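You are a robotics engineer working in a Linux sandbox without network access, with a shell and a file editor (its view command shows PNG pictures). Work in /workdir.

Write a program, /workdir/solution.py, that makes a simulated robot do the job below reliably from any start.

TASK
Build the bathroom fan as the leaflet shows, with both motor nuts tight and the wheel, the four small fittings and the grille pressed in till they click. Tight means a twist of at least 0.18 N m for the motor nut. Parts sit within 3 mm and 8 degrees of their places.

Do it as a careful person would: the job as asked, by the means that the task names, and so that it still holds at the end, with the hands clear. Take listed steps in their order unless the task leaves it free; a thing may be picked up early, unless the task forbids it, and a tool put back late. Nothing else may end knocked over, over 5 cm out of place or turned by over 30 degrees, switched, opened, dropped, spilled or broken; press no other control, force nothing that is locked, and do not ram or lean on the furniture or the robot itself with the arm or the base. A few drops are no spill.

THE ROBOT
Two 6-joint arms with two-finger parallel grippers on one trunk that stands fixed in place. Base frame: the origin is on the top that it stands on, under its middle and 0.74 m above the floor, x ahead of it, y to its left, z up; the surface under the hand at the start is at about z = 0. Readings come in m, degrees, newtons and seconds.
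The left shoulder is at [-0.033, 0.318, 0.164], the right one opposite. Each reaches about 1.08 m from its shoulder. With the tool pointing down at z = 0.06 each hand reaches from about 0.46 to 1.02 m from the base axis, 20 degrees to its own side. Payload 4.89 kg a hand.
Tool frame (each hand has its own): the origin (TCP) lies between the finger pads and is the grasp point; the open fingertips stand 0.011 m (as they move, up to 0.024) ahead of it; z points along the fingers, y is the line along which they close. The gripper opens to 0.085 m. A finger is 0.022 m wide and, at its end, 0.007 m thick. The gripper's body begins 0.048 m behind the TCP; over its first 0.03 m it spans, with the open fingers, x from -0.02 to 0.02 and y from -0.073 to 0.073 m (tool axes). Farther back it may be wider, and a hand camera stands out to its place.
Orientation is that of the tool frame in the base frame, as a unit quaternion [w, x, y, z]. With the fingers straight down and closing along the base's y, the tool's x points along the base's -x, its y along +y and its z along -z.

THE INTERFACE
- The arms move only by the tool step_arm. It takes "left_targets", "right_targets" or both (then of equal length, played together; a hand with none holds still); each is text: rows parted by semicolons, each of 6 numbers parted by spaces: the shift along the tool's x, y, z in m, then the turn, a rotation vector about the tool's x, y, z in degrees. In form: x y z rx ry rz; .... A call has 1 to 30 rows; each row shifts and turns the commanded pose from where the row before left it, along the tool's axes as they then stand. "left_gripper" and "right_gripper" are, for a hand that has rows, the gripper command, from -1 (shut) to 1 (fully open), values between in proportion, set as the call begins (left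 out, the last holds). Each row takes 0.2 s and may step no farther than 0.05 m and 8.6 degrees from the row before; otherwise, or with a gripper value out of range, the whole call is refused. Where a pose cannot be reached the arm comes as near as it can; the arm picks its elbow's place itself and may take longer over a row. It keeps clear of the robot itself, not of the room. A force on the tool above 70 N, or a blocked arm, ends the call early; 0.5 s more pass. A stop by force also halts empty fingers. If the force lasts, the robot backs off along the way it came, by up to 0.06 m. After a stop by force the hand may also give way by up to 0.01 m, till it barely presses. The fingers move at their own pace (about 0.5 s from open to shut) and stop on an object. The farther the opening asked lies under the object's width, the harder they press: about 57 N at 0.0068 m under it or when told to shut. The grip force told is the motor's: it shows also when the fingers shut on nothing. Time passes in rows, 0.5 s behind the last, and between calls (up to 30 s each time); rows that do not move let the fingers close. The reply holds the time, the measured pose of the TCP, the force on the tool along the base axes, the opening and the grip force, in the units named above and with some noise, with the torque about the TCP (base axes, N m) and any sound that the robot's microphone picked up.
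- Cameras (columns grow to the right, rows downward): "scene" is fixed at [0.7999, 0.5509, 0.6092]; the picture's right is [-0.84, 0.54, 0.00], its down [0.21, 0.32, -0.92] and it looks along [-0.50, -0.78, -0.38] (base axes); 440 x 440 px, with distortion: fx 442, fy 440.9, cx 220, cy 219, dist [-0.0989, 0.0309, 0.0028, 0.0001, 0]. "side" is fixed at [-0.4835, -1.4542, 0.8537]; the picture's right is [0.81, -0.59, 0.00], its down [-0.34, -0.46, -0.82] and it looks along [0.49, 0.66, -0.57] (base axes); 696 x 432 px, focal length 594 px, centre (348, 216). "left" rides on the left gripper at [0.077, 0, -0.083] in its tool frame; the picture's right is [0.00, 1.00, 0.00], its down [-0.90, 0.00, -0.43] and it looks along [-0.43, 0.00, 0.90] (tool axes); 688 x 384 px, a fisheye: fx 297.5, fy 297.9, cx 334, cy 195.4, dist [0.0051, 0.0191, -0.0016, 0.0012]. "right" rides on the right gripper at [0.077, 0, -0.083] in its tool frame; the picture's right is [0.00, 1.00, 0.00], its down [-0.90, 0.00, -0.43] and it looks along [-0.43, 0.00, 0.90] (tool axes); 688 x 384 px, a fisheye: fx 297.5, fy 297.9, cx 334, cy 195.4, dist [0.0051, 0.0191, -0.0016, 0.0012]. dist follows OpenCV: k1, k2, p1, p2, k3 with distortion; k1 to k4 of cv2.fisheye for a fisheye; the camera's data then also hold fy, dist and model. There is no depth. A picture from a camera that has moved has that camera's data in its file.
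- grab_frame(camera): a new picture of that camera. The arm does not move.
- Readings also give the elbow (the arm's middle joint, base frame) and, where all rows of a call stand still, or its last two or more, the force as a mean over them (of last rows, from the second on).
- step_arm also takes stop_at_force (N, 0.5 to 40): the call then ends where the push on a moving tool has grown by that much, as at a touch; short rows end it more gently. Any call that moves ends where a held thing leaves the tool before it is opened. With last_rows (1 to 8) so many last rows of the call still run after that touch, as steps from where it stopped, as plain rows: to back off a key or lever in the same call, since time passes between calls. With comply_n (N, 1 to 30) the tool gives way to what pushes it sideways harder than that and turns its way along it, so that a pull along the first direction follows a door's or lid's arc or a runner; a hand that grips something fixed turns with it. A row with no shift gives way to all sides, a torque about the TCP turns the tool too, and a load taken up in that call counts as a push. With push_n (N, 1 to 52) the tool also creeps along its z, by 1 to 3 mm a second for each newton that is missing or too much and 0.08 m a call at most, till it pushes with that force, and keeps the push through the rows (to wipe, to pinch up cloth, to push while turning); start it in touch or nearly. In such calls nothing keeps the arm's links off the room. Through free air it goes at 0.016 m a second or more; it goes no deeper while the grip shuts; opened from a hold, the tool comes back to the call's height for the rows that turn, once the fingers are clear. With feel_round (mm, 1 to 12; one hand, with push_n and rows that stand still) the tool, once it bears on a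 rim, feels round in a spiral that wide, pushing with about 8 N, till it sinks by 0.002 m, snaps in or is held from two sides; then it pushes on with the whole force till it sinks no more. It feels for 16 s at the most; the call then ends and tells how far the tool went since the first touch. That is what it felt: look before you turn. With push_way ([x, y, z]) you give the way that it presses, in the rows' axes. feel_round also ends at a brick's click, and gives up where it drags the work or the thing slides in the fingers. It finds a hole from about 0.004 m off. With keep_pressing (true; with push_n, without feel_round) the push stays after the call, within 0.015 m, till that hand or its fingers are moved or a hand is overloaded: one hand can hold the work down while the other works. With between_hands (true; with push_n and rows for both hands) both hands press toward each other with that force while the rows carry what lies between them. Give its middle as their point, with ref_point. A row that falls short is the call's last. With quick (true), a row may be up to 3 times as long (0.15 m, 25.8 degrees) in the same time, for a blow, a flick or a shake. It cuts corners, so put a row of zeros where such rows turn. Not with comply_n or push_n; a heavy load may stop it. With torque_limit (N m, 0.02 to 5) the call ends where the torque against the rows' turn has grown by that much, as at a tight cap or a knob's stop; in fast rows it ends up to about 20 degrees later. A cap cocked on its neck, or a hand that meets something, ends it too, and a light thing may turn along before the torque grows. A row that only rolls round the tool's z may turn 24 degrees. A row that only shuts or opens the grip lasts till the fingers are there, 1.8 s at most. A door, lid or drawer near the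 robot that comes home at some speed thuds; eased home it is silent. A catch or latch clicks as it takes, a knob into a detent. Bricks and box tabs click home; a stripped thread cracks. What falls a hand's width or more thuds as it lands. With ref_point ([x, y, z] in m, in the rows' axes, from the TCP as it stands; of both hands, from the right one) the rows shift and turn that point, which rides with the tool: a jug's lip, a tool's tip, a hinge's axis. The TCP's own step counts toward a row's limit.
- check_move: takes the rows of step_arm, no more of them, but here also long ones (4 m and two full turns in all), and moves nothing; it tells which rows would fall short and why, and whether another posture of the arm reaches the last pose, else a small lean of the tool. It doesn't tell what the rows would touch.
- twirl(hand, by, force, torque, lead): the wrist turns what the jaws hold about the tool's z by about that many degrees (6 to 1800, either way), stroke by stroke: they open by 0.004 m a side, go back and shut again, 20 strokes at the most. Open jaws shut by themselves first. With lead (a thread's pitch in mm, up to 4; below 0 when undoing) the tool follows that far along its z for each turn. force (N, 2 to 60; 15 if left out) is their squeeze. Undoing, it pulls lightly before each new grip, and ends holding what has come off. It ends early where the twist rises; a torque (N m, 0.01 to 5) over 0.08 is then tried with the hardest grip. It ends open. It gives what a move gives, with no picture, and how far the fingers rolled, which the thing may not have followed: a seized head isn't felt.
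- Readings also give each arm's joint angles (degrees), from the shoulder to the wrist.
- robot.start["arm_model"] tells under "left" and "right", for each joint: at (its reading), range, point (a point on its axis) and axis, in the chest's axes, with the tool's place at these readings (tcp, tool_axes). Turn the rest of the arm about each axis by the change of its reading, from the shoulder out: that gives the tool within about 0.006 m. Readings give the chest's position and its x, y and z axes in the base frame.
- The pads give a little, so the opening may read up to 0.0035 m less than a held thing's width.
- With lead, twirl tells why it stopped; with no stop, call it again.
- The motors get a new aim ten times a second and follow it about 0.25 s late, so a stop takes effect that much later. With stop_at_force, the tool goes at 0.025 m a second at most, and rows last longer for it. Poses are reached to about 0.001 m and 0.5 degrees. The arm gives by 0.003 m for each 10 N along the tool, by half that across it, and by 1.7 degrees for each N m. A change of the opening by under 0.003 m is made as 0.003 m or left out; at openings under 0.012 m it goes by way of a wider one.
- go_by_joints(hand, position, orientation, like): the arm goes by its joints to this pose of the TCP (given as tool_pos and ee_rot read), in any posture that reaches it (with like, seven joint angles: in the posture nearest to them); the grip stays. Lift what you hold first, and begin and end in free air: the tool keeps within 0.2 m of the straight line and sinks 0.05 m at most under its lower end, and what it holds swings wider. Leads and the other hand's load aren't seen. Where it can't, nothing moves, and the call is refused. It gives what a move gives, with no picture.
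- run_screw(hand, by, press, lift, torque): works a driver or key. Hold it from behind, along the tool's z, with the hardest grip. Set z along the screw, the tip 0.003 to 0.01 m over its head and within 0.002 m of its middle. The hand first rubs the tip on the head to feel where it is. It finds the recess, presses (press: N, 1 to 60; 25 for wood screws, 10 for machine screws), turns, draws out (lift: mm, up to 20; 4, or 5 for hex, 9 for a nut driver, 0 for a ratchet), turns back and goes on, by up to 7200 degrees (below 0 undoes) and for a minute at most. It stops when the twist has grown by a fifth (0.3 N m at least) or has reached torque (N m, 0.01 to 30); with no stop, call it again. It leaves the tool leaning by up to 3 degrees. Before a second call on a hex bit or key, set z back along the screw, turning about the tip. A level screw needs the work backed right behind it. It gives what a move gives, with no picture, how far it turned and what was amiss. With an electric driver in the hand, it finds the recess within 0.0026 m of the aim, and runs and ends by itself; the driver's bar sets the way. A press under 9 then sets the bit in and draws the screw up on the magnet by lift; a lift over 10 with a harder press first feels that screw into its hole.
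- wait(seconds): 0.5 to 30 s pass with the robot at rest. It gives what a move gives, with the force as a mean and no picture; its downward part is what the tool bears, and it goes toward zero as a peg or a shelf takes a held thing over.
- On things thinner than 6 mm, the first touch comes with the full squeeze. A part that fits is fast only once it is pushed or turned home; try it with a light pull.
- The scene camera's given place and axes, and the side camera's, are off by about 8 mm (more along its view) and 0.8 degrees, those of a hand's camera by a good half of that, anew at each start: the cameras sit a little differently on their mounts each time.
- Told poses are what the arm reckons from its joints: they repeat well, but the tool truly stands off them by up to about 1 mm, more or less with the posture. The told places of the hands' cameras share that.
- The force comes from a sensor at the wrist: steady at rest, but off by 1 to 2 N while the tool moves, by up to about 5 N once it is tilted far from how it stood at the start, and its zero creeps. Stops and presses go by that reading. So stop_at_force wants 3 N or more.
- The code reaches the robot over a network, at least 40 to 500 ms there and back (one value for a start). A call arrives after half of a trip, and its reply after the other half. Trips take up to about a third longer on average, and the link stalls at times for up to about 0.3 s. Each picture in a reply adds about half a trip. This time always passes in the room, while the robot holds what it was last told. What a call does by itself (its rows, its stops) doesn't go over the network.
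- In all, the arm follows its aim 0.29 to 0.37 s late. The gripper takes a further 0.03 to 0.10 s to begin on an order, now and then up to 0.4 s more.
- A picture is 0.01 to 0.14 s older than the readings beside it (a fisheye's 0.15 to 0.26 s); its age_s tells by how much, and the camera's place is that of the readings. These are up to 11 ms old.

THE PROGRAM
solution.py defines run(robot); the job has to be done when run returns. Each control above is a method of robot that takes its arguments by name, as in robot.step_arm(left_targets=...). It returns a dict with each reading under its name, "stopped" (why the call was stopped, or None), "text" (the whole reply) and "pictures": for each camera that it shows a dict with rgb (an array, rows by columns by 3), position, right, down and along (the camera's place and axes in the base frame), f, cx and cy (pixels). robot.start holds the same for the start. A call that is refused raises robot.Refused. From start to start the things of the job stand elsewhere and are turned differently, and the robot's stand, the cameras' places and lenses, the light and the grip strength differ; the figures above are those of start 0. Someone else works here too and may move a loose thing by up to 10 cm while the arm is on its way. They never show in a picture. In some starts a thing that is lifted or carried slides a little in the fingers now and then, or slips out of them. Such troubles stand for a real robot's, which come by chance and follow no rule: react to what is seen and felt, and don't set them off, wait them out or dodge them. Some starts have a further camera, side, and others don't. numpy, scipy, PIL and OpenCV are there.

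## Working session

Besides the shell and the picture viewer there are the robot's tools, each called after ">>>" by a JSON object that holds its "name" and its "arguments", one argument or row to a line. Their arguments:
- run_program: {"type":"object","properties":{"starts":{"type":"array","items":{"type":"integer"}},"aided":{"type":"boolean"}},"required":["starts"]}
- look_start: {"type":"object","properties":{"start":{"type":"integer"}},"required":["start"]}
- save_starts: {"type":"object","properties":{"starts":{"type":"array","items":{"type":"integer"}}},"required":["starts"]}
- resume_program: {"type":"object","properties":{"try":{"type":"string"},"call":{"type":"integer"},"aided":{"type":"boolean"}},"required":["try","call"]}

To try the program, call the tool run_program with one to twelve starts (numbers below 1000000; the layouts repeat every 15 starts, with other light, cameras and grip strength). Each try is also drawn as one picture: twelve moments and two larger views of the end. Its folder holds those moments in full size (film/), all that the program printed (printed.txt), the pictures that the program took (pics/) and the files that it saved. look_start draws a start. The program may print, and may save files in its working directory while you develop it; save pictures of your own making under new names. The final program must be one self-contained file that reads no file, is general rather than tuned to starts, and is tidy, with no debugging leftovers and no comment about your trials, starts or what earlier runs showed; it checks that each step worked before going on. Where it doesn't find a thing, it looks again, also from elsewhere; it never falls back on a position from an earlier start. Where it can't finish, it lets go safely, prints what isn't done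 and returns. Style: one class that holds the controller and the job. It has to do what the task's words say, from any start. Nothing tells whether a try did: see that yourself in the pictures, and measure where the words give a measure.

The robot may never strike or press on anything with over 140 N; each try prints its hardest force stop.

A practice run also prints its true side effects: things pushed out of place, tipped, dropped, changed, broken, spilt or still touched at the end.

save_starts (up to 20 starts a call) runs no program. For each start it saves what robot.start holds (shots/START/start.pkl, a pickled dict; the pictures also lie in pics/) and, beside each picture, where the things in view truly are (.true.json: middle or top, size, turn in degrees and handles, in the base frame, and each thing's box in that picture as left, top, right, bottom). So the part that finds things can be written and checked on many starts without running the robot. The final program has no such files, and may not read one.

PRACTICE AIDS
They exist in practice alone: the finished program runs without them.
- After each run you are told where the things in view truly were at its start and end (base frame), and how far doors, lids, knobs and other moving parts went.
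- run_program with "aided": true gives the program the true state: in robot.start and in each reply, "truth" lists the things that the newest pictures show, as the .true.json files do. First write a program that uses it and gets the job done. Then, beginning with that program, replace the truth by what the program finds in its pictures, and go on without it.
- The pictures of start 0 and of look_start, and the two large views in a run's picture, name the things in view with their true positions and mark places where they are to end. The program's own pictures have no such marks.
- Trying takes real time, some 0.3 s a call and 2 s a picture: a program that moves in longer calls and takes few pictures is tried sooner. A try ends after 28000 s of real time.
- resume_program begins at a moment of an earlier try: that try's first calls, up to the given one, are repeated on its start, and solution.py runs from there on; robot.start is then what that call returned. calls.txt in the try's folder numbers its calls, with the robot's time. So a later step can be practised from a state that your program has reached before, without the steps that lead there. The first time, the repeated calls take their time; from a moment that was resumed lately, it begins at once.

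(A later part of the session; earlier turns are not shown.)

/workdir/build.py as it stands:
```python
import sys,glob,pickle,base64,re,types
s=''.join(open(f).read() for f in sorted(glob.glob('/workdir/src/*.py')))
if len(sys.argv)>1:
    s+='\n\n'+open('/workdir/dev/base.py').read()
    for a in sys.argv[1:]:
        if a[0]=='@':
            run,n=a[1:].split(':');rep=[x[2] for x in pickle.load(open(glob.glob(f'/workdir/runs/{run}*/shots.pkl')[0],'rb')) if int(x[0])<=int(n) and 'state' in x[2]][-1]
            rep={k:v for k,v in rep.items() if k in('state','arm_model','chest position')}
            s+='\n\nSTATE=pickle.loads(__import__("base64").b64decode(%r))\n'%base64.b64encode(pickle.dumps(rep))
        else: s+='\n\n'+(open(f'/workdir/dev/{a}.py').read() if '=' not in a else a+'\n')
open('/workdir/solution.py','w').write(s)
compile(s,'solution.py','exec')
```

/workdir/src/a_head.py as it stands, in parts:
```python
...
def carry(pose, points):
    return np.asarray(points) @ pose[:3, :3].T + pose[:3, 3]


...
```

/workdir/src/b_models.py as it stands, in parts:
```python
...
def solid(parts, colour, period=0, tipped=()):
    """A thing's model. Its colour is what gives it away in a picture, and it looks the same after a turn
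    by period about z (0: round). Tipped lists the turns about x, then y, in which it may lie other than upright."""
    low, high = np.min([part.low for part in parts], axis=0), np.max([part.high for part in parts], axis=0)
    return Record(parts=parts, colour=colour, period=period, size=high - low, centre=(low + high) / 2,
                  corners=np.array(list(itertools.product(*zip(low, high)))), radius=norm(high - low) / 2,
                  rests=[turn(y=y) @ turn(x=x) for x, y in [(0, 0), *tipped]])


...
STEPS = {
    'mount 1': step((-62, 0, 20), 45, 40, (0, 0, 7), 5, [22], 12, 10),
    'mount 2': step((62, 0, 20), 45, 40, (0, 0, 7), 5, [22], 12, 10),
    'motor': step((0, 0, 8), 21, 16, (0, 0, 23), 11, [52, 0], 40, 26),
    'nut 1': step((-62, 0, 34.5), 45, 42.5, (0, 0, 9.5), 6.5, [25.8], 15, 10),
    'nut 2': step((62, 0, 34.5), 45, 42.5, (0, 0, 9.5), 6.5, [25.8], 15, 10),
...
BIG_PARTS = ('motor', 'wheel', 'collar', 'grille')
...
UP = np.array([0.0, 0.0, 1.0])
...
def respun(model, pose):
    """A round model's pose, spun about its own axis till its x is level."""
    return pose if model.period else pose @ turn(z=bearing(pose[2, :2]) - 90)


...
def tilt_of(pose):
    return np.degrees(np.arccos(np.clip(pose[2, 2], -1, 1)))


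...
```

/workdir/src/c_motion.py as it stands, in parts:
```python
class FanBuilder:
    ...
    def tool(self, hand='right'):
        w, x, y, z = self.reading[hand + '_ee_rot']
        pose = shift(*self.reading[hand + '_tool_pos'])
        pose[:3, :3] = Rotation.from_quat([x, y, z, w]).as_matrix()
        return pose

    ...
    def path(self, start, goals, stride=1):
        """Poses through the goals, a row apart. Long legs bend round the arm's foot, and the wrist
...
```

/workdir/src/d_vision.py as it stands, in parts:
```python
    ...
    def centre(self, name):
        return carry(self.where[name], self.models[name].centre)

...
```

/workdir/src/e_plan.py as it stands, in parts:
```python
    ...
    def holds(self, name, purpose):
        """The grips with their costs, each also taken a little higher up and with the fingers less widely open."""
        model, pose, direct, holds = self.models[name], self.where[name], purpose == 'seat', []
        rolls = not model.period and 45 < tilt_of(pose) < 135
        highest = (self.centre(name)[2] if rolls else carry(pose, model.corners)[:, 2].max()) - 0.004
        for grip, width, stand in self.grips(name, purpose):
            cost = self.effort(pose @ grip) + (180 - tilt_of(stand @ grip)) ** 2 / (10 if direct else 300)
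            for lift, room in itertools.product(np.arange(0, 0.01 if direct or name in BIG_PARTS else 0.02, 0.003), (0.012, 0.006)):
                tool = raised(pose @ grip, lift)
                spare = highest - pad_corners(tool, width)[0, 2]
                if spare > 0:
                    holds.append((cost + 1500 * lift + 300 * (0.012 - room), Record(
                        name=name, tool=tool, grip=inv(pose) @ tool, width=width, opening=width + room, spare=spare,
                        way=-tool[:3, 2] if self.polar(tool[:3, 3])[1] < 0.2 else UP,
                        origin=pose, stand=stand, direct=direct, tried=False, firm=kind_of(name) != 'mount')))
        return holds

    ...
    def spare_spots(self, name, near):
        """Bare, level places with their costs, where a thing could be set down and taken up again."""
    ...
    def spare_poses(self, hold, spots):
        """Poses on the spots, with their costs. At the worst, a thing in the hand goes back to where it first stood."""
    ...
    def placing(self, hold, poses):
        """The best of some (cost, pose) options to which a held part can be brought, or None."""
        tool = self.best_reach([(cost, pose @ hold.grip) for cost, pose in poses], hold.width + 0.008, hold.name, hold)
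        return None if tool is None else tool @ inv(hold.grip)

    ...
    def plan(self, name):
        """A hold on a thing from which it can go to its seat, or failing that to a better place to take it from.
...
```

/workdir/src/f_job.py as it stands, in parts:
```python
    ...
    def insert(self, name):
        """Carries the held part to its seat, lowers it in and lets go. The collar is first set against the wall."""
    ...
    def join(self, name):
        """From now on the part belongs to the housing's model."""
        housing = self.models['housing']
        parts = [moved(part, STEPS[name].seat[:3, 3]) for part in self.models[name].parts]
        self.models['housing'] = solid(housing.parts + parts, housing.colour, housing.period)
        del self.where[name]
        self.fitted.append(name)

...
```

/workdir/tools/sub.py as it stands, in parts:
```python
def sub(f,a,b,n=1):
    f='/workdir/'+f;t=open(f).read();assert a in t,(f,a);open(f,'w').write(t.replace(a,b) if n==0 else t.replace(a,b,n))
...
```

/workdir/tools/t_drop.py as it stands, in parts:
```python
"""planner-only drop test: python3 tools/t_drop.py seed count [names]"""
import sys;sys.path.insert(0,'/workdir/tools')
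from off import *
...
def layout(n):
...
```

```bash
cd /workdir && export OMP_NUM_THREADS=1 && python3 - <<'E'
import sys;sys.path.insert(0,'/workdir/tools')
from sub import *
f='src/e_plan.py'
sub(f,'''        rolls = not model.period and 45 < tilt_of(pose) < 135
        highest = (self.centre(name)[2] if rolls else carry(pose, model.corners)[:, 2].max()) - 0.004
''','''        body = model if name in BIG_PARTS else solid(model.parts[:1], model.colour)
        widest = body.corners if model.period else body.corners * UP
        highest = carry(pose, widest)[:, 2].max() - 0.004
''')
sub('src/b_models.py','''"""A thing's model. Its colour''','''"""A thing's model, its main part first. Its colour''')
E
sed -n '/^def solid/,/^$/p' src/b_models.py; cat > /tmp/g2.py <<'E'
import sys;sys.argv=['',1,0];exec(open('/workdir/tools/t_drop.py').read())
for n in range(15):
    b=layout(n);out=[]
    for name in STEPS:
        if name not in b.where: out.append(name+' missing');b.where[name]=np.eye(4);b.join(name);continue
        m=b.models[name];seq=[]
        try:
            for _ in range(5):
                h=b.plan(name);seq.append('%.0f/w%.0f/l%.0f/s%.0f'%(tilt_of(b.where[name]),h.width*1000,180-tilt_of(h.tool),h.spare*1000))
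                if h.direct: break
                b.held=h;del b.where[name];Q=b.placing(h,b.spare_poses(h,b.spare_spots(name,h.tool[:3,3]*(1,1,0))));b.held=None
                b.where[name]=respun(m,Q)
        except RuntimeError as e: seq.append('FAIL '+str(e))
        if len(seq)>1 or h.spare<.003 or 'FAIL' in seq[0]: out.append(name+' '+' '.join(seq))
        b.join(name)
    print(n,' | '.join(out),flush=True)
E
timeout 560 python3 /tmp/g2.py
```

```text
def solid(parts, colour, period=0, tipped=()):
    """A thing's model, its main part first. Its colour is what gives it away in a picture, and it looks the same after a turn
    by period about z (0: round). Tipped lists the turns about x, then y, in which it may lie other than upright."""
    low, high = np.min([part.low for part in parts], axis=0), np.max([part.high for part in parts], axis=0)
    return Record(parts=parts, colour=colour, period=period, size=high - low, centre=(low + high) / 2,
                  corners=np.array(list(itertools.product(*zip(low, high)))), radius=norm(high - low) / 2,
                  rests=[turn(y=y) @ turn(x=x) for x, y in [(0, 0), *tipped]])

0 mount 1 0/w22/l35/s6 0/w22/l0/s6 | nut 2 0/w26/l20/s9 0/w26/l0/s8 | capacitor 90/w25/l50/s7 0/w25/l0/s18
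1 mount 1 0/w22/l35/s6 0/w22/l0/s6 | nut 1 0/w26/l25/s9 0/w26/l0/s8 | nut 2 0/w26/l20/s9 0/w26/l0/s8 | receptacle 90/w24/l30/s14 0/w24/l0/s14 | capacitor 90/w25/l30/s1 0/w25/l0/s18
2 nut 1 0/w26/l0/s2 | nut 2 0/w26/l15/s9 0/w26/l0/s8 | receptacle 90/w24/l50/s8 0/w24/l0/s14 | capacitor 90/w25/l10/s6 90/w25/l40/s7 0/w25/l0/s18
3 nut 1 0/w26/l35/s6 0/w26/l0/s8 | nut 2 0/w26/l20/s9 0/w26/l0/s8 | sensor 90/w36/l40/s14 0/w36/l0/s12 | capacitor 90/w25/l42/s1 0/w25/l0/s18
4 nut 1 0/w26/l30/s9 0/w26/l0/s8 | nut 2 0/w26/l20/s9 0/w26/l0/s8 | receptacle 90/w24/l50/s14 0/w24/l0/s14 | capacitor 90/w25/l35/s7 0/w25/l0/s18
5 mount 1 0/w22/l20/s3 | nut 1 0/w26/l35/s9 0/w26/l0/s8 | nut 2 0/w26/l20/s9 0/w26/l0/s8 | receptacle 90/w24/l50/s5 0/w24/l0/s14 | capacitor 90/w25/l33/s1 0/w25/l0/s18
6 nut 1 0/w26/l10/s9 0/w26/l0/s8 | nut 2 0/w26/l20/s9 0/w26/l0/s8 | sensor 90/w36/l50/s14 0/w36/l0/s12 | capacitor 90/w25/l0/s1 90/w25/l50/s7 0/w25/l0/s18
7 nut 1 30/w26/l17/s3 0/w26/l0/s8 | nut 2 0/w26/l20/s9 0/w26/l0/s8 | receptacle 90/w24/l50/s14 0/w24/l0/s14 | capacitor 90/w37/l0/s4 90/w25/l50/s7 0/w25/l0/s18
8 nut 1 0/w26/l30/s9 0/w26/l0/s8 | nut 2 0/w26/l20/s9 0/w26/l0/s8 | receptacle 90/w24/l40/s14 0/w24/l0/s14 | sensor 90/w36/l40/s14 0/w36/l0/s12
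9 nut 1 0/w26/l25/s9 0/w26/l0/s8 | nut 2 0/w26/l20/s9 0/w26/l0/s8 | receptacle 90/w24/l5/s14 90/w24/l40/s14 0/w24/l0/s14 | capacitor 90/w37/l0/s4 90/w25/l50/s7 0/w25/l0/s18
10 mount 1 0/w22/l0/s0 | nut 1 0/w26/l20/s9 0/w26/l0/s8 | nut 2 0/w26/l20/s9 0/w26/l0/s8 | capacitor 90/w25/l40/s7 0/w25/l0/s18
11 nut 2 0/w26/l20/s9 0/w26/l0/s8 | receptacle 90/w24/l50/s14 0/w24/l0/s14
12 nut 1 0/w26/l25/s9 0/w26/l0/s8 | nut 2 0/w26/l20/s9 0/w26/l0/s8 | receptacle 90/w24/l50/s8 0/w24/l0/s14 | sensor 90/w36/l55/s11 0/w36/l0/s12 | capacitor 90/w25/l50/s7 0/w25/l0/s18
13 mount 1 0/w22/l20/s3 | nut 2 0/w26/l15/s9 0/w26/l0/s8 | receptacle 90/w24/l50/s14 0/w24/l0/s14 | sensor 90/w36/l40/s14 0/w36/l0/s12
14 nut 2 0/w26/l20/s9 0/w26/l0/s8 | sensor 90/w36/l30/s14 0/w36/l0/s12
```

```bash
cd /workdir && python3 build.py j && rm -rf src_024 && cp -r src src_024
```

```text
(no output)
```

>>> {"name": "run_program", "arguments": {
  "starts": [30,31,32,33,34,35,36,37,38,39,40,41],
  "aided": true
}}

```text
start 30: the program ran to its end; ended at 862 s after 522 calls; force stops 0; side effects: none; picture: runs/024_start30/film.png
truly, at the start (base frame, m): fan housing middle [0.35, -0.568, 0.041], turned -86.0 degrees; motor mount middle [0.095, -0.319, 0.006], turned -152.0 degrees; fan motor middle [0.325, -0.855, 0.038], turned -90.0 degrees; motor mount middle [0.083, -0.178, 0.006], turned 159.0 degrees; duct collar middle [0.44, -0.949, 0.051], turned -124.0 degrees; motor nut middle [0.265, -0.13, 0.008], turned -90.0 degrees; motor capacitor middle [0.308, -0.976, 0.019], turned -60.0 degrees; motor nut middle [0.233, -0.373, 0.014], turned 159.0 degrees; blower wheel middle [0.432, -0.825, 0.019], turned -90.0 degrees; fan grille middle [0.383, -0.3, 0.023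], turned -90.0 degrees; fan receptacle middle [0.242, -0.805, 0.021], turned -90.0 degrees; cable gland middle [0.147, -0.971, 0.014], turned 29.0 degrees; humidity sensor middle [0.242, -0.97, 0.022], turned -90.0 degrees; fan parts board middle [0.35, -0.89, 0.006], turned -90.0 degrees; orange crew t-shirt middle [0.192, 0.143, 0.044], its own corners (two of the hem, then the upper outer ends) [[0.098, 0.135, 0.003], [0.202, 0.162, 0.002], [0.111, 0.014, 0.012], [0.123, 0.202, 0.001]], the middle of its top edge [0.302, 0.111, 0.004], 12% lying open; fan grille board middle [0.35, -0.3, 0.006], turned -90.0 degrees
truly, at the end (base frame, m): fan housing middle [0.349, -0.565, 0.041], turned -87.0 degrees; motor mount middle [0.352, -0.622, 0.026], turned -120.0 degrees; fan motor middle [0.348, -0.56, 0.04], turned -86.0 degrees; motor mount middle [0.344, -0.499, 0.026], turned 10.0 degrees; duct collar middle [0.355, -0.682, 0.048], turned -87.0 degrees; motor nut middle [0.345, -0.498, 0.042], turned -171.0 degrees; motor capacitor middle [0.415, -0.496, 0.059], turned 29.0 degrees; motor nut middle [0.352, -0.622, 0.042], turned 45.0 degrees; blower wheel middle [0.348, -0.56, 0.067], turned -103.0 degrees; fan grille middle [0.348, -0.56, 0.092], turned -87.0 degrees; fan receptacle middle [0.275, -0.505, 0.055], turned -87.0 degrees; cable gland middle [0.282, -0.624, 0.054], turned 93.0 degrees; humidity sensor middle [0.422, -0.616, 0.056], turned 93.0 degrees; fan leaflet middle [0.618, -0.555, 0.133], turned -89.0 degrees; fan grille board middle [0.35, -0.3, 0.006], turned -90.0 degrees; fan parts board middle [0.35, -0.89, 0.006], turned -90.0 degrees
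The fan is built.

start 31: the program ran to its end; ended at 1220 s after 807 calls; force stops 0; side effects: none; picture: runs/024_start31/film.png
truly, at the start (base frame, m): fan housing middle [0.355, -0.613, 0.041], turned -82.0 degrees; motor mount middle [0.096, -0.297, 0.006], turned 83.0 degrees; fan motor middle [0.33, -0.859, 0.038], turned -88.0 degrees; motor mount middle [0.271, -0.143, 0.006], turned -10.0 degrees; duct collar middle [0.441, -0.959, 0.051], turned -88.0 degrees; motor nut middle [0.186, -0.282, 0.008], turned -165.0 degrees; motor capacitor middle [0.349, -1.007, 0.019], turned 153.0 degrees; motor nut middle [0.233, -0.39, 0.014], turned -90.0 degrees; blower wheel middle [0.435, -0.825, 0.019], turned -88.0 degrees; fan grille middle [0.383, -0.3, 0.023], turned -90.0 degrees; fan receptacle middle [0.263, -0.815, 0.016], turned -142.0 degrees; cable gland middle [0.117, -0.946, 0.014], turned 61.0 degrees; humidity sensor middle [0.251, -0.977, 0.022], turned -88.0 degrees; fan parts board middle [0.356, -0.893, 0.006], turned -88.0 degrees; fan grille board middle [0.35, -0.3, 0.006], turned -90.0 degrees
truly, at the end (base frame, m): fan housing middle [0.356, -0.61, 0.041], turned -82.0 degrees; motor mount middle [0.347, -0.545, 0.026], turned -90.0 degrees; fan motor middle [0.355, -0.606, 0.04], turned -82.0 degrees; motor mount middle [0.364, -0.668, 0.026], turned 1.0 degrees; duct collar middle [0.372, -0.727, 0.048], turned -82.0 degrees; motor nut middle [0.364, -0.668, 0.042], turned 40.0 degrees; motor capacitor middle [0.417, -0.537, 0.059], turned 20.0 degrees; motor nut middle [0.347, -0.545, 0.042], turned -140.0 degrees; blower wheel middle [0.355, -0.606, 0.067], turned -95.0 degrees; fan grille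 middle [0.355, -0.606, 0.092], turned -82.0 degrees; fan receptacle middle [0.278, -0.556, 0.055], turned -82.0 degrees; cable gland middle [0.294, -0.675, 0.054], turned 125.0 degrees; humidity sensor middle [0.433, -0.656, 0.056], turned -82.0 degrees; fan leaflet middle [0.629, -0.576, 0.133], turned -92.0 degrees; fan parts board middle [0.356, -0.893, 0.006], turned -88.0 degrees; fan grille board middle [0.352, -0.3, 0.006], turned -90.0 degrees
motor: it has left the fingers
nut 1: it has left the fingers
nut 1: it does not sit in the fingers as it should
nut 2: it has left the fingers
nut 2: the hand did not get through
nut 2: the hand did not get through
capacitor: it has left the fingers
The fan is built.

start 32: the program ran to its end; ended at 874 s after 561 calls; force stops 0; side effects: none; picture: runs/024_start32/film.png
truly, at the start (base frame, m): fan housing middle [0.348, -0.606, 0.041], turned -94.0 degrees; motor mount middle [0.284, -0.141, 0.006], turned -20.0 degrees; fan motor middle [0.332, -0.846, 0.038], turned 93.0 degrees; motor mount middle [0.241, -0.147, 0.006], turned -10.0 degrees; duct collar middle [0.427, -0.976, 0.051], turned 1.0 degrees; motor nut middle [0.221, -0.195, 0.014], turned 149.0 degrees; motor capacitor middle [0.371, -1.005, 0.019], turned 128.0 degrees; motor nut middle [0.241, -0.358, 0.014], turned -84.0 degrees; blower wheel middle [0.43, -0.833, 0.019], turned -87.0 degrees; fan grille middle [0.383, -0.3, 0.023], turned -90.0 degrees; fan receptacle middle [0.251, -0.796, 0.016], turned 68.0 degrees; cable gland middle [0.217, -0.92, 0.02], turned -57.0 degrees; humidity sensor middle [0.249, -0.989, 0.022], turned -87.0 degrees; fan parts board middle [0.352, -0.903, 0.006], turned -87.0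 degrees; orange crew t-shirt middle [0.192, 0.143, 0.044], its own corners (two of the hem, then the upper outer ends) [[0.098, 0.135, 0.003], [0.202, 0.162, 0.002], [0.111, 0.014, 0.012], [0.123, 0.202, 0.001]], the middle of its top edge [0.302, 0.111, 0.004], 12% lying open; fan grille board middle [0.35, -0.3, 0.006], turned -90.0 degrees
truly, at the end (base frame, m): fan housing middle [0.346, -0.603, 0.041], turned -95.0 degrees; motor mount middle [0.351, -0.537, 0.026], turned 169.0 degrees; fan motor middle [0.346, -0.598, 0.04], turned 86.0 degrees; motor mount middle [0.341, -0.66, 0.026], turned -1.0 degrees; duct collar middle [0.336, -0.72, 0.048], turned -95.0 degrees; motor nut middle [0.342, -0.66, 0.042], turned 16.0 degrees; motor capacitor middle [0.421, -0.544, 0.059], turned 157.0 degrees; motor nut middle [0.351, -0.537, 0.042], turned 161.0 degrees; blower wheel middle [0.346, -0.598, 0.067], turned -91.0 degrees; fan grille middle [0.346, -0.598, 0.092], turned -95.0 degrees; fan receptacle middle [0.281, -0.533, 0.055], turned 85.0 degrees; cable gland middle [0.272, -0.653, 0.054], turned -2.0 degrees; humidity sensor middle [0.411, -0.664, 0.056], turned -95.0 degrees; fan leaflet middle [0.629, -0.569, 0.133], turned -92.0 degrees; fan grille board middle [0.35, -0.3, 0.006], turned -90.0 degrees; fan parts board middle [0.352, -0.902, 0.006], turned -87.0 degrees
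The fan is built.

start 33: the program ran to its end; ended at 919 s after 550 calls; force stops 0; side effects: none; picture: runs/024_start33/film.png
truly, at the start (base frame, m): fan housing middle [0.334, -0.601, 0.041], turned 24.0 degrees; motor mount middle [0.139, -0.232, 0.006], turned 101.0 degrees; fan motor middle [0.325, -0.855, 0.038], turned -90.0 degrees; motor mount middle [0.254, -0.141, 0.006], turned -61.0 degrees; duct collar middle [0.453, -0.975, 0.051], turned 70.0 degrees; motor nut middle [0.185, -0.312, 0.008], turned 155.0 degrees; motor capacitor middle [0.344, -0.981, 0.019], turned 123.0 degrees; motor nut middle [0.233, -0.39, 0.014], turned -90.0 degrees; blower wheel middle [0.432, -0.825, 0.019], turned -90.0 degrees; fan grille middle [0.383, -0.3, 0.023], turned -90.0 degrees; fan receptacle middle [0.242, -0.805, 0.021], turned -90.0 degrees; cable gland middle [0.128, -0.917, 0.014], turned -32.0 degrees; humidity sensor middle [0.28, -0.97, 0.016], turned -90.0 degrees; fan parts board middle [0.35, -0.89, 0.006], turned -90.0 degrees; orange crew t-shirt middle [0.192, 0.143, 0.044], its own corners (two of the hem, then the upper outer ends) [[0.098, 0.135, 0.003], [0.202, 0.162, 0.002], [0.111, 0.014, 0.012], [0.123, 0.202, 0.001]], the middle of its top edge [0.302, 0.111, 0.004], 12% lying open; fan grille board middle [0.35, -0.3, 0.006], turned -90.0 degrees
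truly, at the end (base frame, m): fan housing middle [0.336, -0.599, 0.041], turned 23.0 degrees; motor mount middle [0.388, -0.576, 0.026], turned 64.0 degrees; fan motor middle [0.332, -0.601, 0.04], turned 24.0 degrees; motor mount middle [0.275, -0.626, 0.026], turned -127.0 degrees; duct collar middle [0.444, -0.552, 0.048], turned 23.0 degrees; motor nut middle [0.389, -0.576, 0.042], turned 140.0 degrees; motor capacitor middle [0.249, -0.561, 0.059], turned 104.0 degrees; motor nut middle [0.275, -0.625, 0.042], turned -122.0 degrees; blower wheel middle [0.332, -0.601, 0.067], turned -98.0 degrees; fan grille middle [0.332, -0.601, 0.092], turned -157.0 degrees; fan receptacle middle [0.305, -0.689, 0.055], turned -156.0 degrees; cable gland middle [0.415, -0.641, 0.054], turned -21.0 degrees; humidity sensor middle [0.359, -0.513, 0.056], turned 23.0 degrees; fan leaflet middle [0.623, -0.565, 0.133], turned -89.0 degrees; fan parts board middle [0.35, -0.89, 0.006], turned -90.0 degrees; fan grille board middle [0.353, -0.3, 0.006], turned -90.0 degrees
The fan is built.

start 34: the program ran to its end; ended at 69 s after 50 calls; force stops 0; side effects: none; picture: runs/024_start34/film.png
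truly, at the start (base frame, m): fan housing middle [0.304, -0.58, 0.041], turned 168.0 degrees; motor mount middle [0.245, -0.334, 0.012], turned -18.0 degrees; fan motor middle [0.325, -0.855, 0.038], turned -90.0 degrees; motor mount middle [0.271, -0.143, 0.006], turned 65.0 degrees; duct collar middle [0.423, -0.99, 0.051], turned -67.0 degrees; motor nut middle [0.081, -0.28, 0.008], turned -176.0 degrees; motor capacitor middle [0.281, -0.985, 0.019], turned 47.0 degrees; motor nut middle [0.233, -0.39, 0.014], turned -90.0 degrees; blower wheel middle [0.436, -0.81, 0.019], turned 101.0 degrees; fan grille middle [0.383, -0.3, 0.023], turned -90.0 degrees; fan receptacle middle [0.272, -0.808, 0.016], turned -57.0 degrees; cable gland middle [0.132, -0.864, 0.014], turned -53.0 degrees; humidity sensor middle [0.242, -0.97, 0.022], turned -90.0 degrees; fan parts board middle [0.35, -0.89, 0.006], turned -90.0 degrees; fan grille board middle [0.35, -0.3, 0.006], turned -90.0 degrees
truly, at the end (base frame, m): fan housing middle [0.304, -0.58, 0.041], turned 168.0 degrees; motor mount middle [0.245, -0.334, 0.012], turned -18.0 degrees; fan motor middle [0.325, -0.855, 0.038], turned -90.0 degrees; motor mount middle [0.271, -0.143, 0.006], turned 65.0 degrees; duct collar middle [0.423, -0.99, 0.051], turned -67.0 degrees; motor nut middle [0.081, -0.28, 0.008], turned -176.0 degrees; motor capacitor middle [0.281, -0.985, 0.019], turned 47.0 degrees; motor nut middle [0.233, -0.39, 0.014], turned -90.0 degrees; blower wheel middle [0.436, -0.81, 0.019], turned 101.0 degrees; fan grille middle [0.383, -0.3, 0.023], turned -90.0 degrees; fan receptacle middle [0.272, -0.808, 0.016], turned -57.0 degrees; cable gland middle [0.132, -0.864, 0.014], turned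 -53.0 degrees; humidity sensor middle [0.242, -0.97, 0.022], turned -90.0 degrees; fan grille board middle [0.35, -0.3, 0.006], turned -90.0 degrees; orange crew t-shirt middle [0.192, 0.143, 0.044], its own corners (two of the hem, then the upper outer ends) [[0.098, 0.135, 0.003], [0.202, 0.162, 0.002], [0.111, 0.014, 0.012], [0.123, 0.202, 0.001]], the middle of its top edge [0.302, 0.111, 0.004], 12% lying open
solution.py:717: RuntimeWarning: divide by zero encountered in divide
  self.tint = np.float32(WOOD / np.median(table / table[:, 1:2], axis=0) / np.median(table[:, 1]))
solution.py:717: RuntimeWarning: invalid value encountered in divide
  self.tint = np.float32(WOOD / np.median(table / table[:, 1:2], axis=0) / np.median(table[:, 1]))
the housing is not to be seen
Not done: mount 1, mount 2, motor, nut 1, nut 2, wheel, gland, receptacle, sensor, capacitor, collar, grille

start 35: the program ran to its end; ended at 1017 s after 577 calls; force stops 1, the hardest at 71 N; side effects: none; picture: runs/024_start35/film.png
truly, at the start (base frame, m): fan housing middle [0.355, -0.595, 0.041], turned 150.0 degrees; motor mount middle [0.126, -0.295, 0.006], turned 92.0 degrees; fan motor middle [0.325, -0.855, 0.038], turned -90.0 degrees; motor mount middle [0.265, -0.147, 0.006], turned 105.0 degrees; duct collar middle [0.437, -0.96, 0.051], turned 27.0 degrees; motor nut middle [0.064, -0.302, 0.008], turned -29.0 degrees; motor capacitor middle [0.354, -0.982, 0.019], turned 118.0 degrees; motor nut middle [0.233, -0.39, 0.014], turned -90.0 degrees; blower wheel middle [0.432, -0.825, 0.019], turned -90.0 degrees; fan grille middle [0.383, -0.3, 0.023], turned -90.0 degrees; fan receptacle middle [0.302, -0.972, 0.016], turned 24.0 degrees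; cable gland middle [0.229, -0.902, 0.02], turned -171.0 degrees; humidity sensor middle [0.242, -0.97, 0.022], turned -90.0 degrees; fan parts board middle [0.35, -0.89, 0.006], turned -90.0 degrees
truly, at the end (base frame, m): fan housing middle [0.355, -0.594, 0.041], turned 150.0 degrees; motor mount middle [0.305, -0.565, 0.026], turned 37.0 degrees; fan motor middle [0.358, -0.595, 0.04], turned -30.0 degrees; motor mount middle [0.413, -0.627, 0.026], turned -8.0 degrees; duct collar middle [0.437, -0.96, 0.051], turned 27.0 degrees; motor nut middle [0.413, -0.627, 0.042], turned -51.0 degrees; motor capacitor middle [0.352, -0.983, 0.019], turned -151.0 degrees; motor nut middle [0.305, -0.565, 0.042], turned -158.0 degrees; blower wheel middle [0.358, -0.595, 0.067], turned -90.0 degrees; fan grille middle [0.383, -0.3, 0.023], turned -90.0 degrees; fan receptacle middle [0.302, -0.972, 0.016], turned 24.0 degrees; cable gland middle [0.377, -0.686, 0.054], turned 128.0 degrees; humidity sensor middle [0.242, -0.97, 0.022], turned -90.0 degrees; fan leaflet middle [0.62, -0.585, 0.133], turned -90.0 degrees; fan parts board middle [0.35, -0.89, 0.006], turned -90.0 degrees; orange crew t-shirt middle [0.192, 0.143, 0.044], its own corners (two of the hem, then the upper outer ends) [[0.098, 0.135, 0.003], [0.202, 0.162, 0.002], [0.111, 0.014, 0.012], [0.123, 0.202, 0.001]], the middle of its top edge [0.302, 0.111, 0.004], 12% lying open
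gland: it has not gone home
gland: it has not gone home
gland: it has not gone home
gland: it has not gone home
gland: it has not gone home
gland: it has not gone home
gland: it has not gone home
gland: it has not gone home
gland: it has not gone home
gland: it has not gone home
Not done: gland, receptacle, sensor, capacitor, collar, grille

start 36: the program ran to its end; ended at 1032 s after 534 calls; force stops 0; side effects: none; picture: runs/024_start36/film.png
truly, at the start (base frame, m): fan housing middle [0.357, -0.603, 0.041], turned 151.0 degrees; motor mount middle [0.097, -0.281, 0.006], turned -108.0 degrees; fan motor middle [0.325, -0.855, 0.038], turned -90.0 degrees; motor mount middle [0.216, -0.136, 0.006], turned 100.0 degrees; duct collar middle [0.416, -0.974, 0.051], turned 1.0 degrees; motor nut middle [0.063, -0.194, 0.008], turned 177.0 degrees; motor capacitor middle [0.334, -1.004, 0.019], turned 40.0 degrees; motor nut middle [0.233, -0.39, 0.014], turned -90.0 degrees; blower wheel middle [0.434, -0.859, 0.019], turned 92.0 degrees; fan grille middle [0.383, -0.3, 0.023], turned -90.0 degrees; fan receptacle middle [0.242, -0.805, 0.021], turned -90.0 degrees; cable gland middle [0.169, -0.895, 0.014], turned -75.0 degrees; humidity sensor middle [0.25, -1.003, 0.016], turned 1.0 degrees; fan parts board middle [0.35, -0.89, 0.006], turned -90.0 degrees
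truly, at the end (base frame, m): fan housing middle [0.359, -0.605, 0.041], turned 151.0 degrees; motor mount middle [0.308, -0.578, 0.026], turned -145.0 degrees; fan motor middle [0.363, -0.607, 0.04], turned -29.0 degrees; motor mount middle [0.417, -0.636, 0.026], turned -5.0 degrees; duct collar middle [0.255, -0.549, 0.048], turned 151.0 degrees; motor nut middle [0.417, -0.637, 0.042], turned 79.0 degrees; motor capacitor middle [0.381, -0.698, 0.058], turned 72.0 degrees; motor nut middle [0.308, -0.577, 0.042], turned -168.0 degrees; blower wheel middle [0.363, -0.607, 0.067], turned 78.0 degrees; fan grille middle [0.362, -0.607, 0.092], turned 152.0 degrees; fan receptacle middle [0.449, -0.574, 0.055], turned 152.0 degrees; cable gland middle [0.343, -0.517, 0.054], turned -140.0 degrees; humidity sensor middle [0.276, -0.64, 0.056], turned -28.0 degrees; fan leaflet middle [0.629, -0.557, 0.133], turned -92.0 degrees; fan parts board middle [0.35, -0.89, 0.006], turned -90.0 degrees; fan grille board middle [0.35, -0.3, 0.006], turned -90.0 degrees
The fan is built.

start 37: the program ran to its end; ended at 978 s after 594 calls; force stops 0; side effects: none; picture: runs/024_start37/film.png
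truly, at the start (base frame, m): fan housing middle [0.367, -0.596, 0.041], turned -88.0 degrees; motor mount middle [0.16, -0.139, 0.006], turned 84.0 degrees; fan motor middle [0.325, -0.855, 0.038], turned -90.0 degrees; motor mount middle [0.253, -0.135, 0.006], turned 65.0 degrees; duct collar middle [0.407, -0.93, 0.051], turned 94.0 degrees; motor nut middle [0.19, -0.278, 0.01], turned 24.0 degrees; motor capacitor middle [0.283, -0.966, 0.019], turned 117.0 degrees; motor nut middle [0.232, -0.394, 0.014], turned -90.0 degrees; blower wheel middle [0.432, -0.825, 0.019], turned -90.0 degrees; fan grille middle [0.383, -0.306, 0.023], turned -90.0 degrees; fan receptacle middle [0.24, -0.791, 0.016], turned 76.0 degrees; cable gland middle [0.15, -0.845, 0.014], turned 135.0 degrees; humidity sensor middle [0.242, -0.97, 0.022], turned -90.0 degrees; fan parts board middle [0.35, -0.89, 0.006], turned -90.0 degrees; orange crew t-shirt middle [0.192, 0.143, 0.044], its own corners (two of the hem, then the upper outer ends) [[0.098, 0.135, 0.003], [0.202, 0.162, 0.002], [0.111, 0.014, 0.012], [0.123, 0.202, 0.001]], the middle of its top edge [0.302, 0.111, 0.004], 12% lying open; fan grille board middle [0.35, -0.305, 0.006], turned -90.0 degrees
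truly, at the end (base frame, m): fan housing middle [0.369, -0.595, 0.041], turned -87.0 degrees; motor mount middle [0.366, -0.529, 0.026], turned -81.0 degrees; fan motor middle [0.369, -0.591, 0.04], turned -87.0 degrees; motor mount middle [0.372, -0.652, 0.026], turned -5.0 degrees; duct collar middle [0.375, -0.713, 0.048], turned -87.0 degrees; motor nut middle [0.371, -0.653, 0.042], turned -165.0 degrees; motor capacitor middle [0.436, -0.528, 0.059], turned 172.0 degrees; motor nut middle [0.366, -0.529, 0.042], turned 144.0 degrees; blower wheel middle [0.369, -0.591, 0.067], turned -103.0 degrees; fan grille middle [0.369, -0.591, 0.092], turned -87.0 degrees; fan receptacle middle [0.296, -0.534, 0.055], turned 93.0 degrees; cable gland middle [0.301, -0.654, 0.054], turned -178.0 degrees; humidity sensor middle [0.441, -0.648, 0.056], turned -87.0 degrees; fan leaflet middle [0.626, -0.557, 0.133], turned -93.0 degrees; fan grille board middle [0.351, -0.305, 0.006], turned -91.0 degrees; fan parts board middle [0.35, -0.89, 0.006], turned -90.0 degrees
collar: the housing has moved
collar: the housing has moved
The fan is built.

start 38: the program ran to its end; ended at 894 s after 574 calls; force stops 0; side effects: none; picture: runs/024_start38/film.png
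truly, at the start (base frame, m): fan housing middle [0.319, -0.634, 0.041], turned 93.0 degrees; motor mount middle [0.092, -0.248, 0.006], turned 128.0 degrees; fan motor middle [0.325, -0.855, 0.038], turned -90.0 degrees; motor mount middle [0.129, -0.181, 0.006], turned 92.0 degrees; duct collar middle [0.419, -0.972, 0.051], turned -66.0 degrees; motor nut middle [0.165, -0.306, 0.008], turned 6.0 degrees; motor capacitor middle [0.325, -0.982, 0.025], turned -90.0 degrees; motor nut middle [0.233, -0.39, 0.014], turned -90.0 degrees; blower wheel middle [0.432, -0.825, 0.019], turned -90.0 degrees; fan grille middle [0.383, -0.3, 0.023], turned -90.0 degrees; fan receptacle middle [0.272, -0.806, 0.016], turned -85.0 degrees; cable gland middle [0.155, -0.863, 0.014], turned 138.0 degrees; humidity sensor middle [0.272, -0.969, 0.016], turned -158.0 degrees; fan parts board middle [0.35, -0.89, 0.006], turned -90.0 degrees; orange crew t-shirt middle [0.192, 0.143, 0.044], its own corners (two of the hem, then the upper outer ends) [[0.098, 0.135, 0.003], [0.202, 0.162, 0.002], [0.111, 0.014, 0.012], [0.123, 0.202, 0.001]], the middle of its top edge [0.302, 0.111, 0.004], 12% lying open; fan grille board middle [0.35, -0.3, 0.006], turned -90.0 degrees
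truly, at the end (base frame, m): fan housing middle [0.318, -0.636, 0.041], turned 92.0 degrees; motor mount middle [0.319, -0.702, 0.026], turned 99.0 degrees; fan motor middle [0.318, -0.641, 0.04], turned -88.0 degrees; motor mount middle [0.315, -0.578, 0.026], turned -26.0 degrees; duct collar middle [0.313, -0.518, 0.048], turned 92.0 degrees; motor nut middle [0.32, -0.702, 0.042], turned -113.0 degrees; motor capacitor middle [0.25, -0.703, 0.059], turned -57.0 degrees; motor nut middle [0.316, -0.578, 0.042], turned 137.0 degrees; blower wheel middle [0.318, -0.641, 0.067], turned -88.0 degrees; fan grille middle [0.318, -0.64, 0.092], turned -88.0 degrees; fan receptacle middle [0.39, -0.697, 0.055], turned 92.0 degrees; cable gland middle [0.386, -0.577, 0.054], turned -179.0 degrees; humidity sensor middle [0.246, -0.582, 0.056], turned -88.0 degrees; fan parts board middle [0.35, -0.89, 0.006], turned -90.0 degrees; fan leaflet middle [0.624, -0.547, 0.133], turned -87.0 degrees; orange crew t-shirt middle [0.192, 0.143, 0.044], its own corners (two of the hem, then the upper outer ends) [[0.098, 0.135, 0.003], [0.202, 0.162, 0.002], [0.111, 0.014, 0.012], [0.123, 0.202, 0.001]], the middle of its top edge [0.302, 0.111, 0.004], 12% lying open
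nut 1: it has left the fingers
receptacle: it has left the fingers
The fan is built.

start 39: the program ran to its end; ended at 930 s after 613 calls; force stops 0; side effects: none; picture: runs/024_start39/film.png
truly, at the start (base frame, m): fan housing middle [0.349, -0.59, 0.041], turned 76.0 degrees; motor mount middle [0.292, -0.14, 0.006], turned 68.0 degrees; fan motor middle [0.325, -0.855, 0.038], turned -90.0 degrees; motor mount middle [0.139, -0.148, 0.006], turned 96.0 degrees; duct collar middle [0.406, -0.951, 0.051], turned 144.0 degrees; motor nut middle [0.087, -0.268, 0.008], turned -43.0 degrees; motor capacitor middle [0.29, -0.987, 0.019], turned 123.0 degrees; motor nut middle [0.233, -0.39, 0.014], turned -90.0 degrees; blower wheel middle [0.432, -0.825, 0.019], turned -90.0 degrees; fan grille middle [0.383, -0.3, 0.023], turned -90.0 degrees; fan receptacle middle [0.269, -0.779, 0.016], turned -178.0 degrees; cable gland middle [0.066, -0.941, 0.014], turned 150.0 degrees; humidity sensor middle [0.242, -0.97, 0.022], turned -90.0 degrees; fan parts board middle [0.35, -0.89, 0.006], turned -90.0 degrees; orange crew t-shirt middle [0.192, 0.143, 0.044], its own corners (two of the hem, then the upper outer ends) [[0.098, 0.135, 0.003], [0.202, 0.162, 0.002], [0.111, 0.014, 0.012], [0.123, 0.202, 0.001]], the middle of its top edge [0.302, 0.111, 0.004], 12% lying open; fan grille board middle [0.35, -0.3, 0.006], turned -90.0 degrees
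truly, at the end (base frame, m): fan housing middle [0.35, -0.587, 0.041], turned 76.0 degrees; motor mount middle [0.333, -0.652, 0.026], turned -36.0 degrees; fan motor middle [0.35, -0.591, 0.04], turned -104.0 degrees; motor mount middle [0.365, -0.532, 0.026], turned 11.0 degrees; duct collar middle [0.38, -0.473, 0.048], turned 76.0 degrees; motor nut middle [0.334, -0.652, 0.042], turned 55.0 degrees; motor capacitor middle [0.266, -0.632, 0.059], turned 154.0 degrees; motor nut middle [0.365, -0.532, 0.042], turned 92.0 degrees; blower wheel middle [0.35, -0.591, 0.067], turned -90.0 degrees; fan grille middle [0.349, -0.592, 0.092], turned -104.0 degrees; fan receptacle middle [0.402, -0.667, 0.055], turned 76.0 degrees; cable gland middle [0.432, -0.551, 0.054], turned -178.0 degrees; humidity sensor middle [0.296, -0.516, 0.056], turned -104.0 degrees; fan leaflet middle [0.63, -0.616, 0.133], turned -92.0 degrees; fan grille board middle [0.35, -0.3, 0.006], turned -90.0 degrees; fan parts board middle [0.35, -0.89, 0.006], turned -90.0 degrees
mount 1: it does not sit in the fingers as it should
The fan is built.

start 40: the program ran to its end; ended at 876 s after 588 calls; force stops 0; side effects: none; picture: runs/024_start40/film.png
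truly, at the start (base frame, m): fan housing middle [0.312, -0.601, 0.041], turned -22.0 degrees; motor mount middle [0.251, -0.195, 0.012], turned -7.0 degrees; fan motor middle [0.328, -0.87, 0.038], turned -89.0 degrees; motor mount middle [0.124, -0.169, 0.006], turned -88.0 degrees; duct collar middle [0.452, -0.999, 0.051], turned -110.0 degrees; motor nut middle [0.123, -0.248, 0.008], turned 159.0 degrees; motor capacitor middle [0.309, -0.987, 0.019], turned -94.0 degrees; motor nut middle [0.231, -0.363, 0.014], turned -148.0 degrees; blower wheel middle [0.435, -0.838, 0.019], turned -89.0 degrees; fan grille middle [0.383, -0.3, 0.023], turned -90.0 degrees; fan receptacle middle [0.244, -0.823, 0.021], turned -89.0 degrees; cable gland middle [0.169, -0.914, 0.014], turned 76.0 degrees; humidity sensor middle [0.248, -0.987, 0.022], turned -89.0 degrees; fan parts board middle [0.354, -0.905, 0.006], turned -89.0 degrees
truly, at the end (base frame, m): fan housing middle [0.312, -0.6, 0.041], turned -22.0 degrees; motor mount middle [0.365, -0.622, 0.026], turned -48.0 degrees; fan motor middle [0.308, -0.599, 0.04], turned -22.0 degrees; motor mount middle [0.251, -0.574, 0.026], turned 154.0 degrees; duct collar middle [0.422, -0.644, 0.048], turned -22.0 degrees; motor nut middle [0.251, -0.575, 0.042], turned 72.0 degrees; motor capacitor middle [0.279, -0.511, 0.058], turned -140.0 degrees; motor nut middle [0.366, -0.622, 0.042], turned 110.0 degrees; blower wheel middle [0.308, -0.599, 0.067], turned -96.0 degrees; fan grille middle [0.308, -0.598, 0.092], turned 158.0 degrees; fan receptacle middle [0.227, -0.641, 0.055], turned 158.0 degrees; cable gland middle [0.338, -0.686, 0.054], turned 40.0 degrees; humidity sensor middle [0.39, -0.556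, 0.056], turned 158.0 degrees; fan leaflet middle [0.622, -0.577, 0.133], turned -90.0 degrees; fan grille board middle [0.35, -0.3, 0.006], turned -90.0 degrees; fan parts board middle [0.354, -0.905, 0.006], turned -89.0 degrees
nut 2: it has left the fingers
nut 2: the hand did not get through
grille: it sits askew in the fingers
The fan is built.

start 41: the program ran to its end; ended at 1020 s after 537 calls; force stops 0; side effects: none; picture: runs/024_start41/film.png
truly, at the start (base frame, m): fan housing middle [0.312, -0.581, 0.041], turned 90.0 degrees; motor mount middle [0.054, -0.204, 0.006], turned -53.0 degrees; fan motor middle [0.325, -0.855, 0.038], turned -90.0 degrees; motor mount middle [0.239, -0.148, 0.006], turned 129.0 degrees; duct collar middle [0.396, -0.993, 0.051], turned -108.0 degrees; motor nut middle [0.238, -0.207, 0.014], turned 144.0 degrees; motor capacitor middle [0.325, -0.982, 0.025], turned -90.0 degrees; motor nut middle [0.233, -0.39, 0.014], turned -90.0 degrees; blower wheel middle [0.439, -0.857, 0.019], turned 17.0 degrees; fan grille middle [0.383, -0.3, 0.023], turned -90.0 degrees; fan receptacle middle [0.253, -0.818, 0.016], turned 60.0 degrees; cable gland middle [0.14, -0.895, 0.014], turned 154.0 degrees; humidity sensor middle [0.242, -0.97, 0.022], turned -90.0 degrees; fan parts board middle [0.35, -0.89, 0.006], turned -90.0 degrees; orange crew t-shirt middle [0.192, 0.143, 0.044], its own corners (two of the hem, then the upper outer ends) [[0.098, 0.135, 0.003], [0.202, 0.162, 0.002], [0.111, 0.014, 0.012], [0.123, 0.202, 0.001]], the middle of its top edge [0.302, 0.111, 0.004], 12% lying open
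truly, at the end (base frame, m): fan housing middle [0.311, -0.577, 0.041], turned 90.0 degrees; motor mount middle [0.311, -0.52, 0.026], turned 174.0 degrees; fan motor middle [0.311, -0.581, 0.04], turned -90.0 degrees; motor mount middle [0.312, -0.644, 0.026], turned -38.0 degrees; duct collar middle [0.312, -0.459, 0.048], turned 90.0 degrees; motor nut middle [0.311, -0.644, 0.042], turned 9.0 degrees; motor capacitor middle [0.241, -0.642, 0.059], turned -76.0 degrees; motor nut middle [0.311, -0.52, 0.042], turned 152.0 degrees; blower wheel middle [0.311, -0.581, 0.067], turned 21.0 degrees; fan grille middle [0.311, -0.582, 0.092], turned -90.0 degrees; fan receptacle middle [0.381, -0.641, 0.055], turned 90.0 degrees; cable gland middle [0.381, -0.521, 0.054], turned -159.0 degrees; humidity sensor middle [0.241, -0.522, 0.056], turned -90.0 degrees; fan leaflet middle [0.626, -0.595, 0.133], turned -93.0 degrees; fan grille board middle [0.35, -0.3, 0.006], turned -90.0 degrees; fan parts board middle [0.35, -0.89, 0.006], turned -90.0 degrees
receptacle: this grip does not suit its seat
The fan is built.
```

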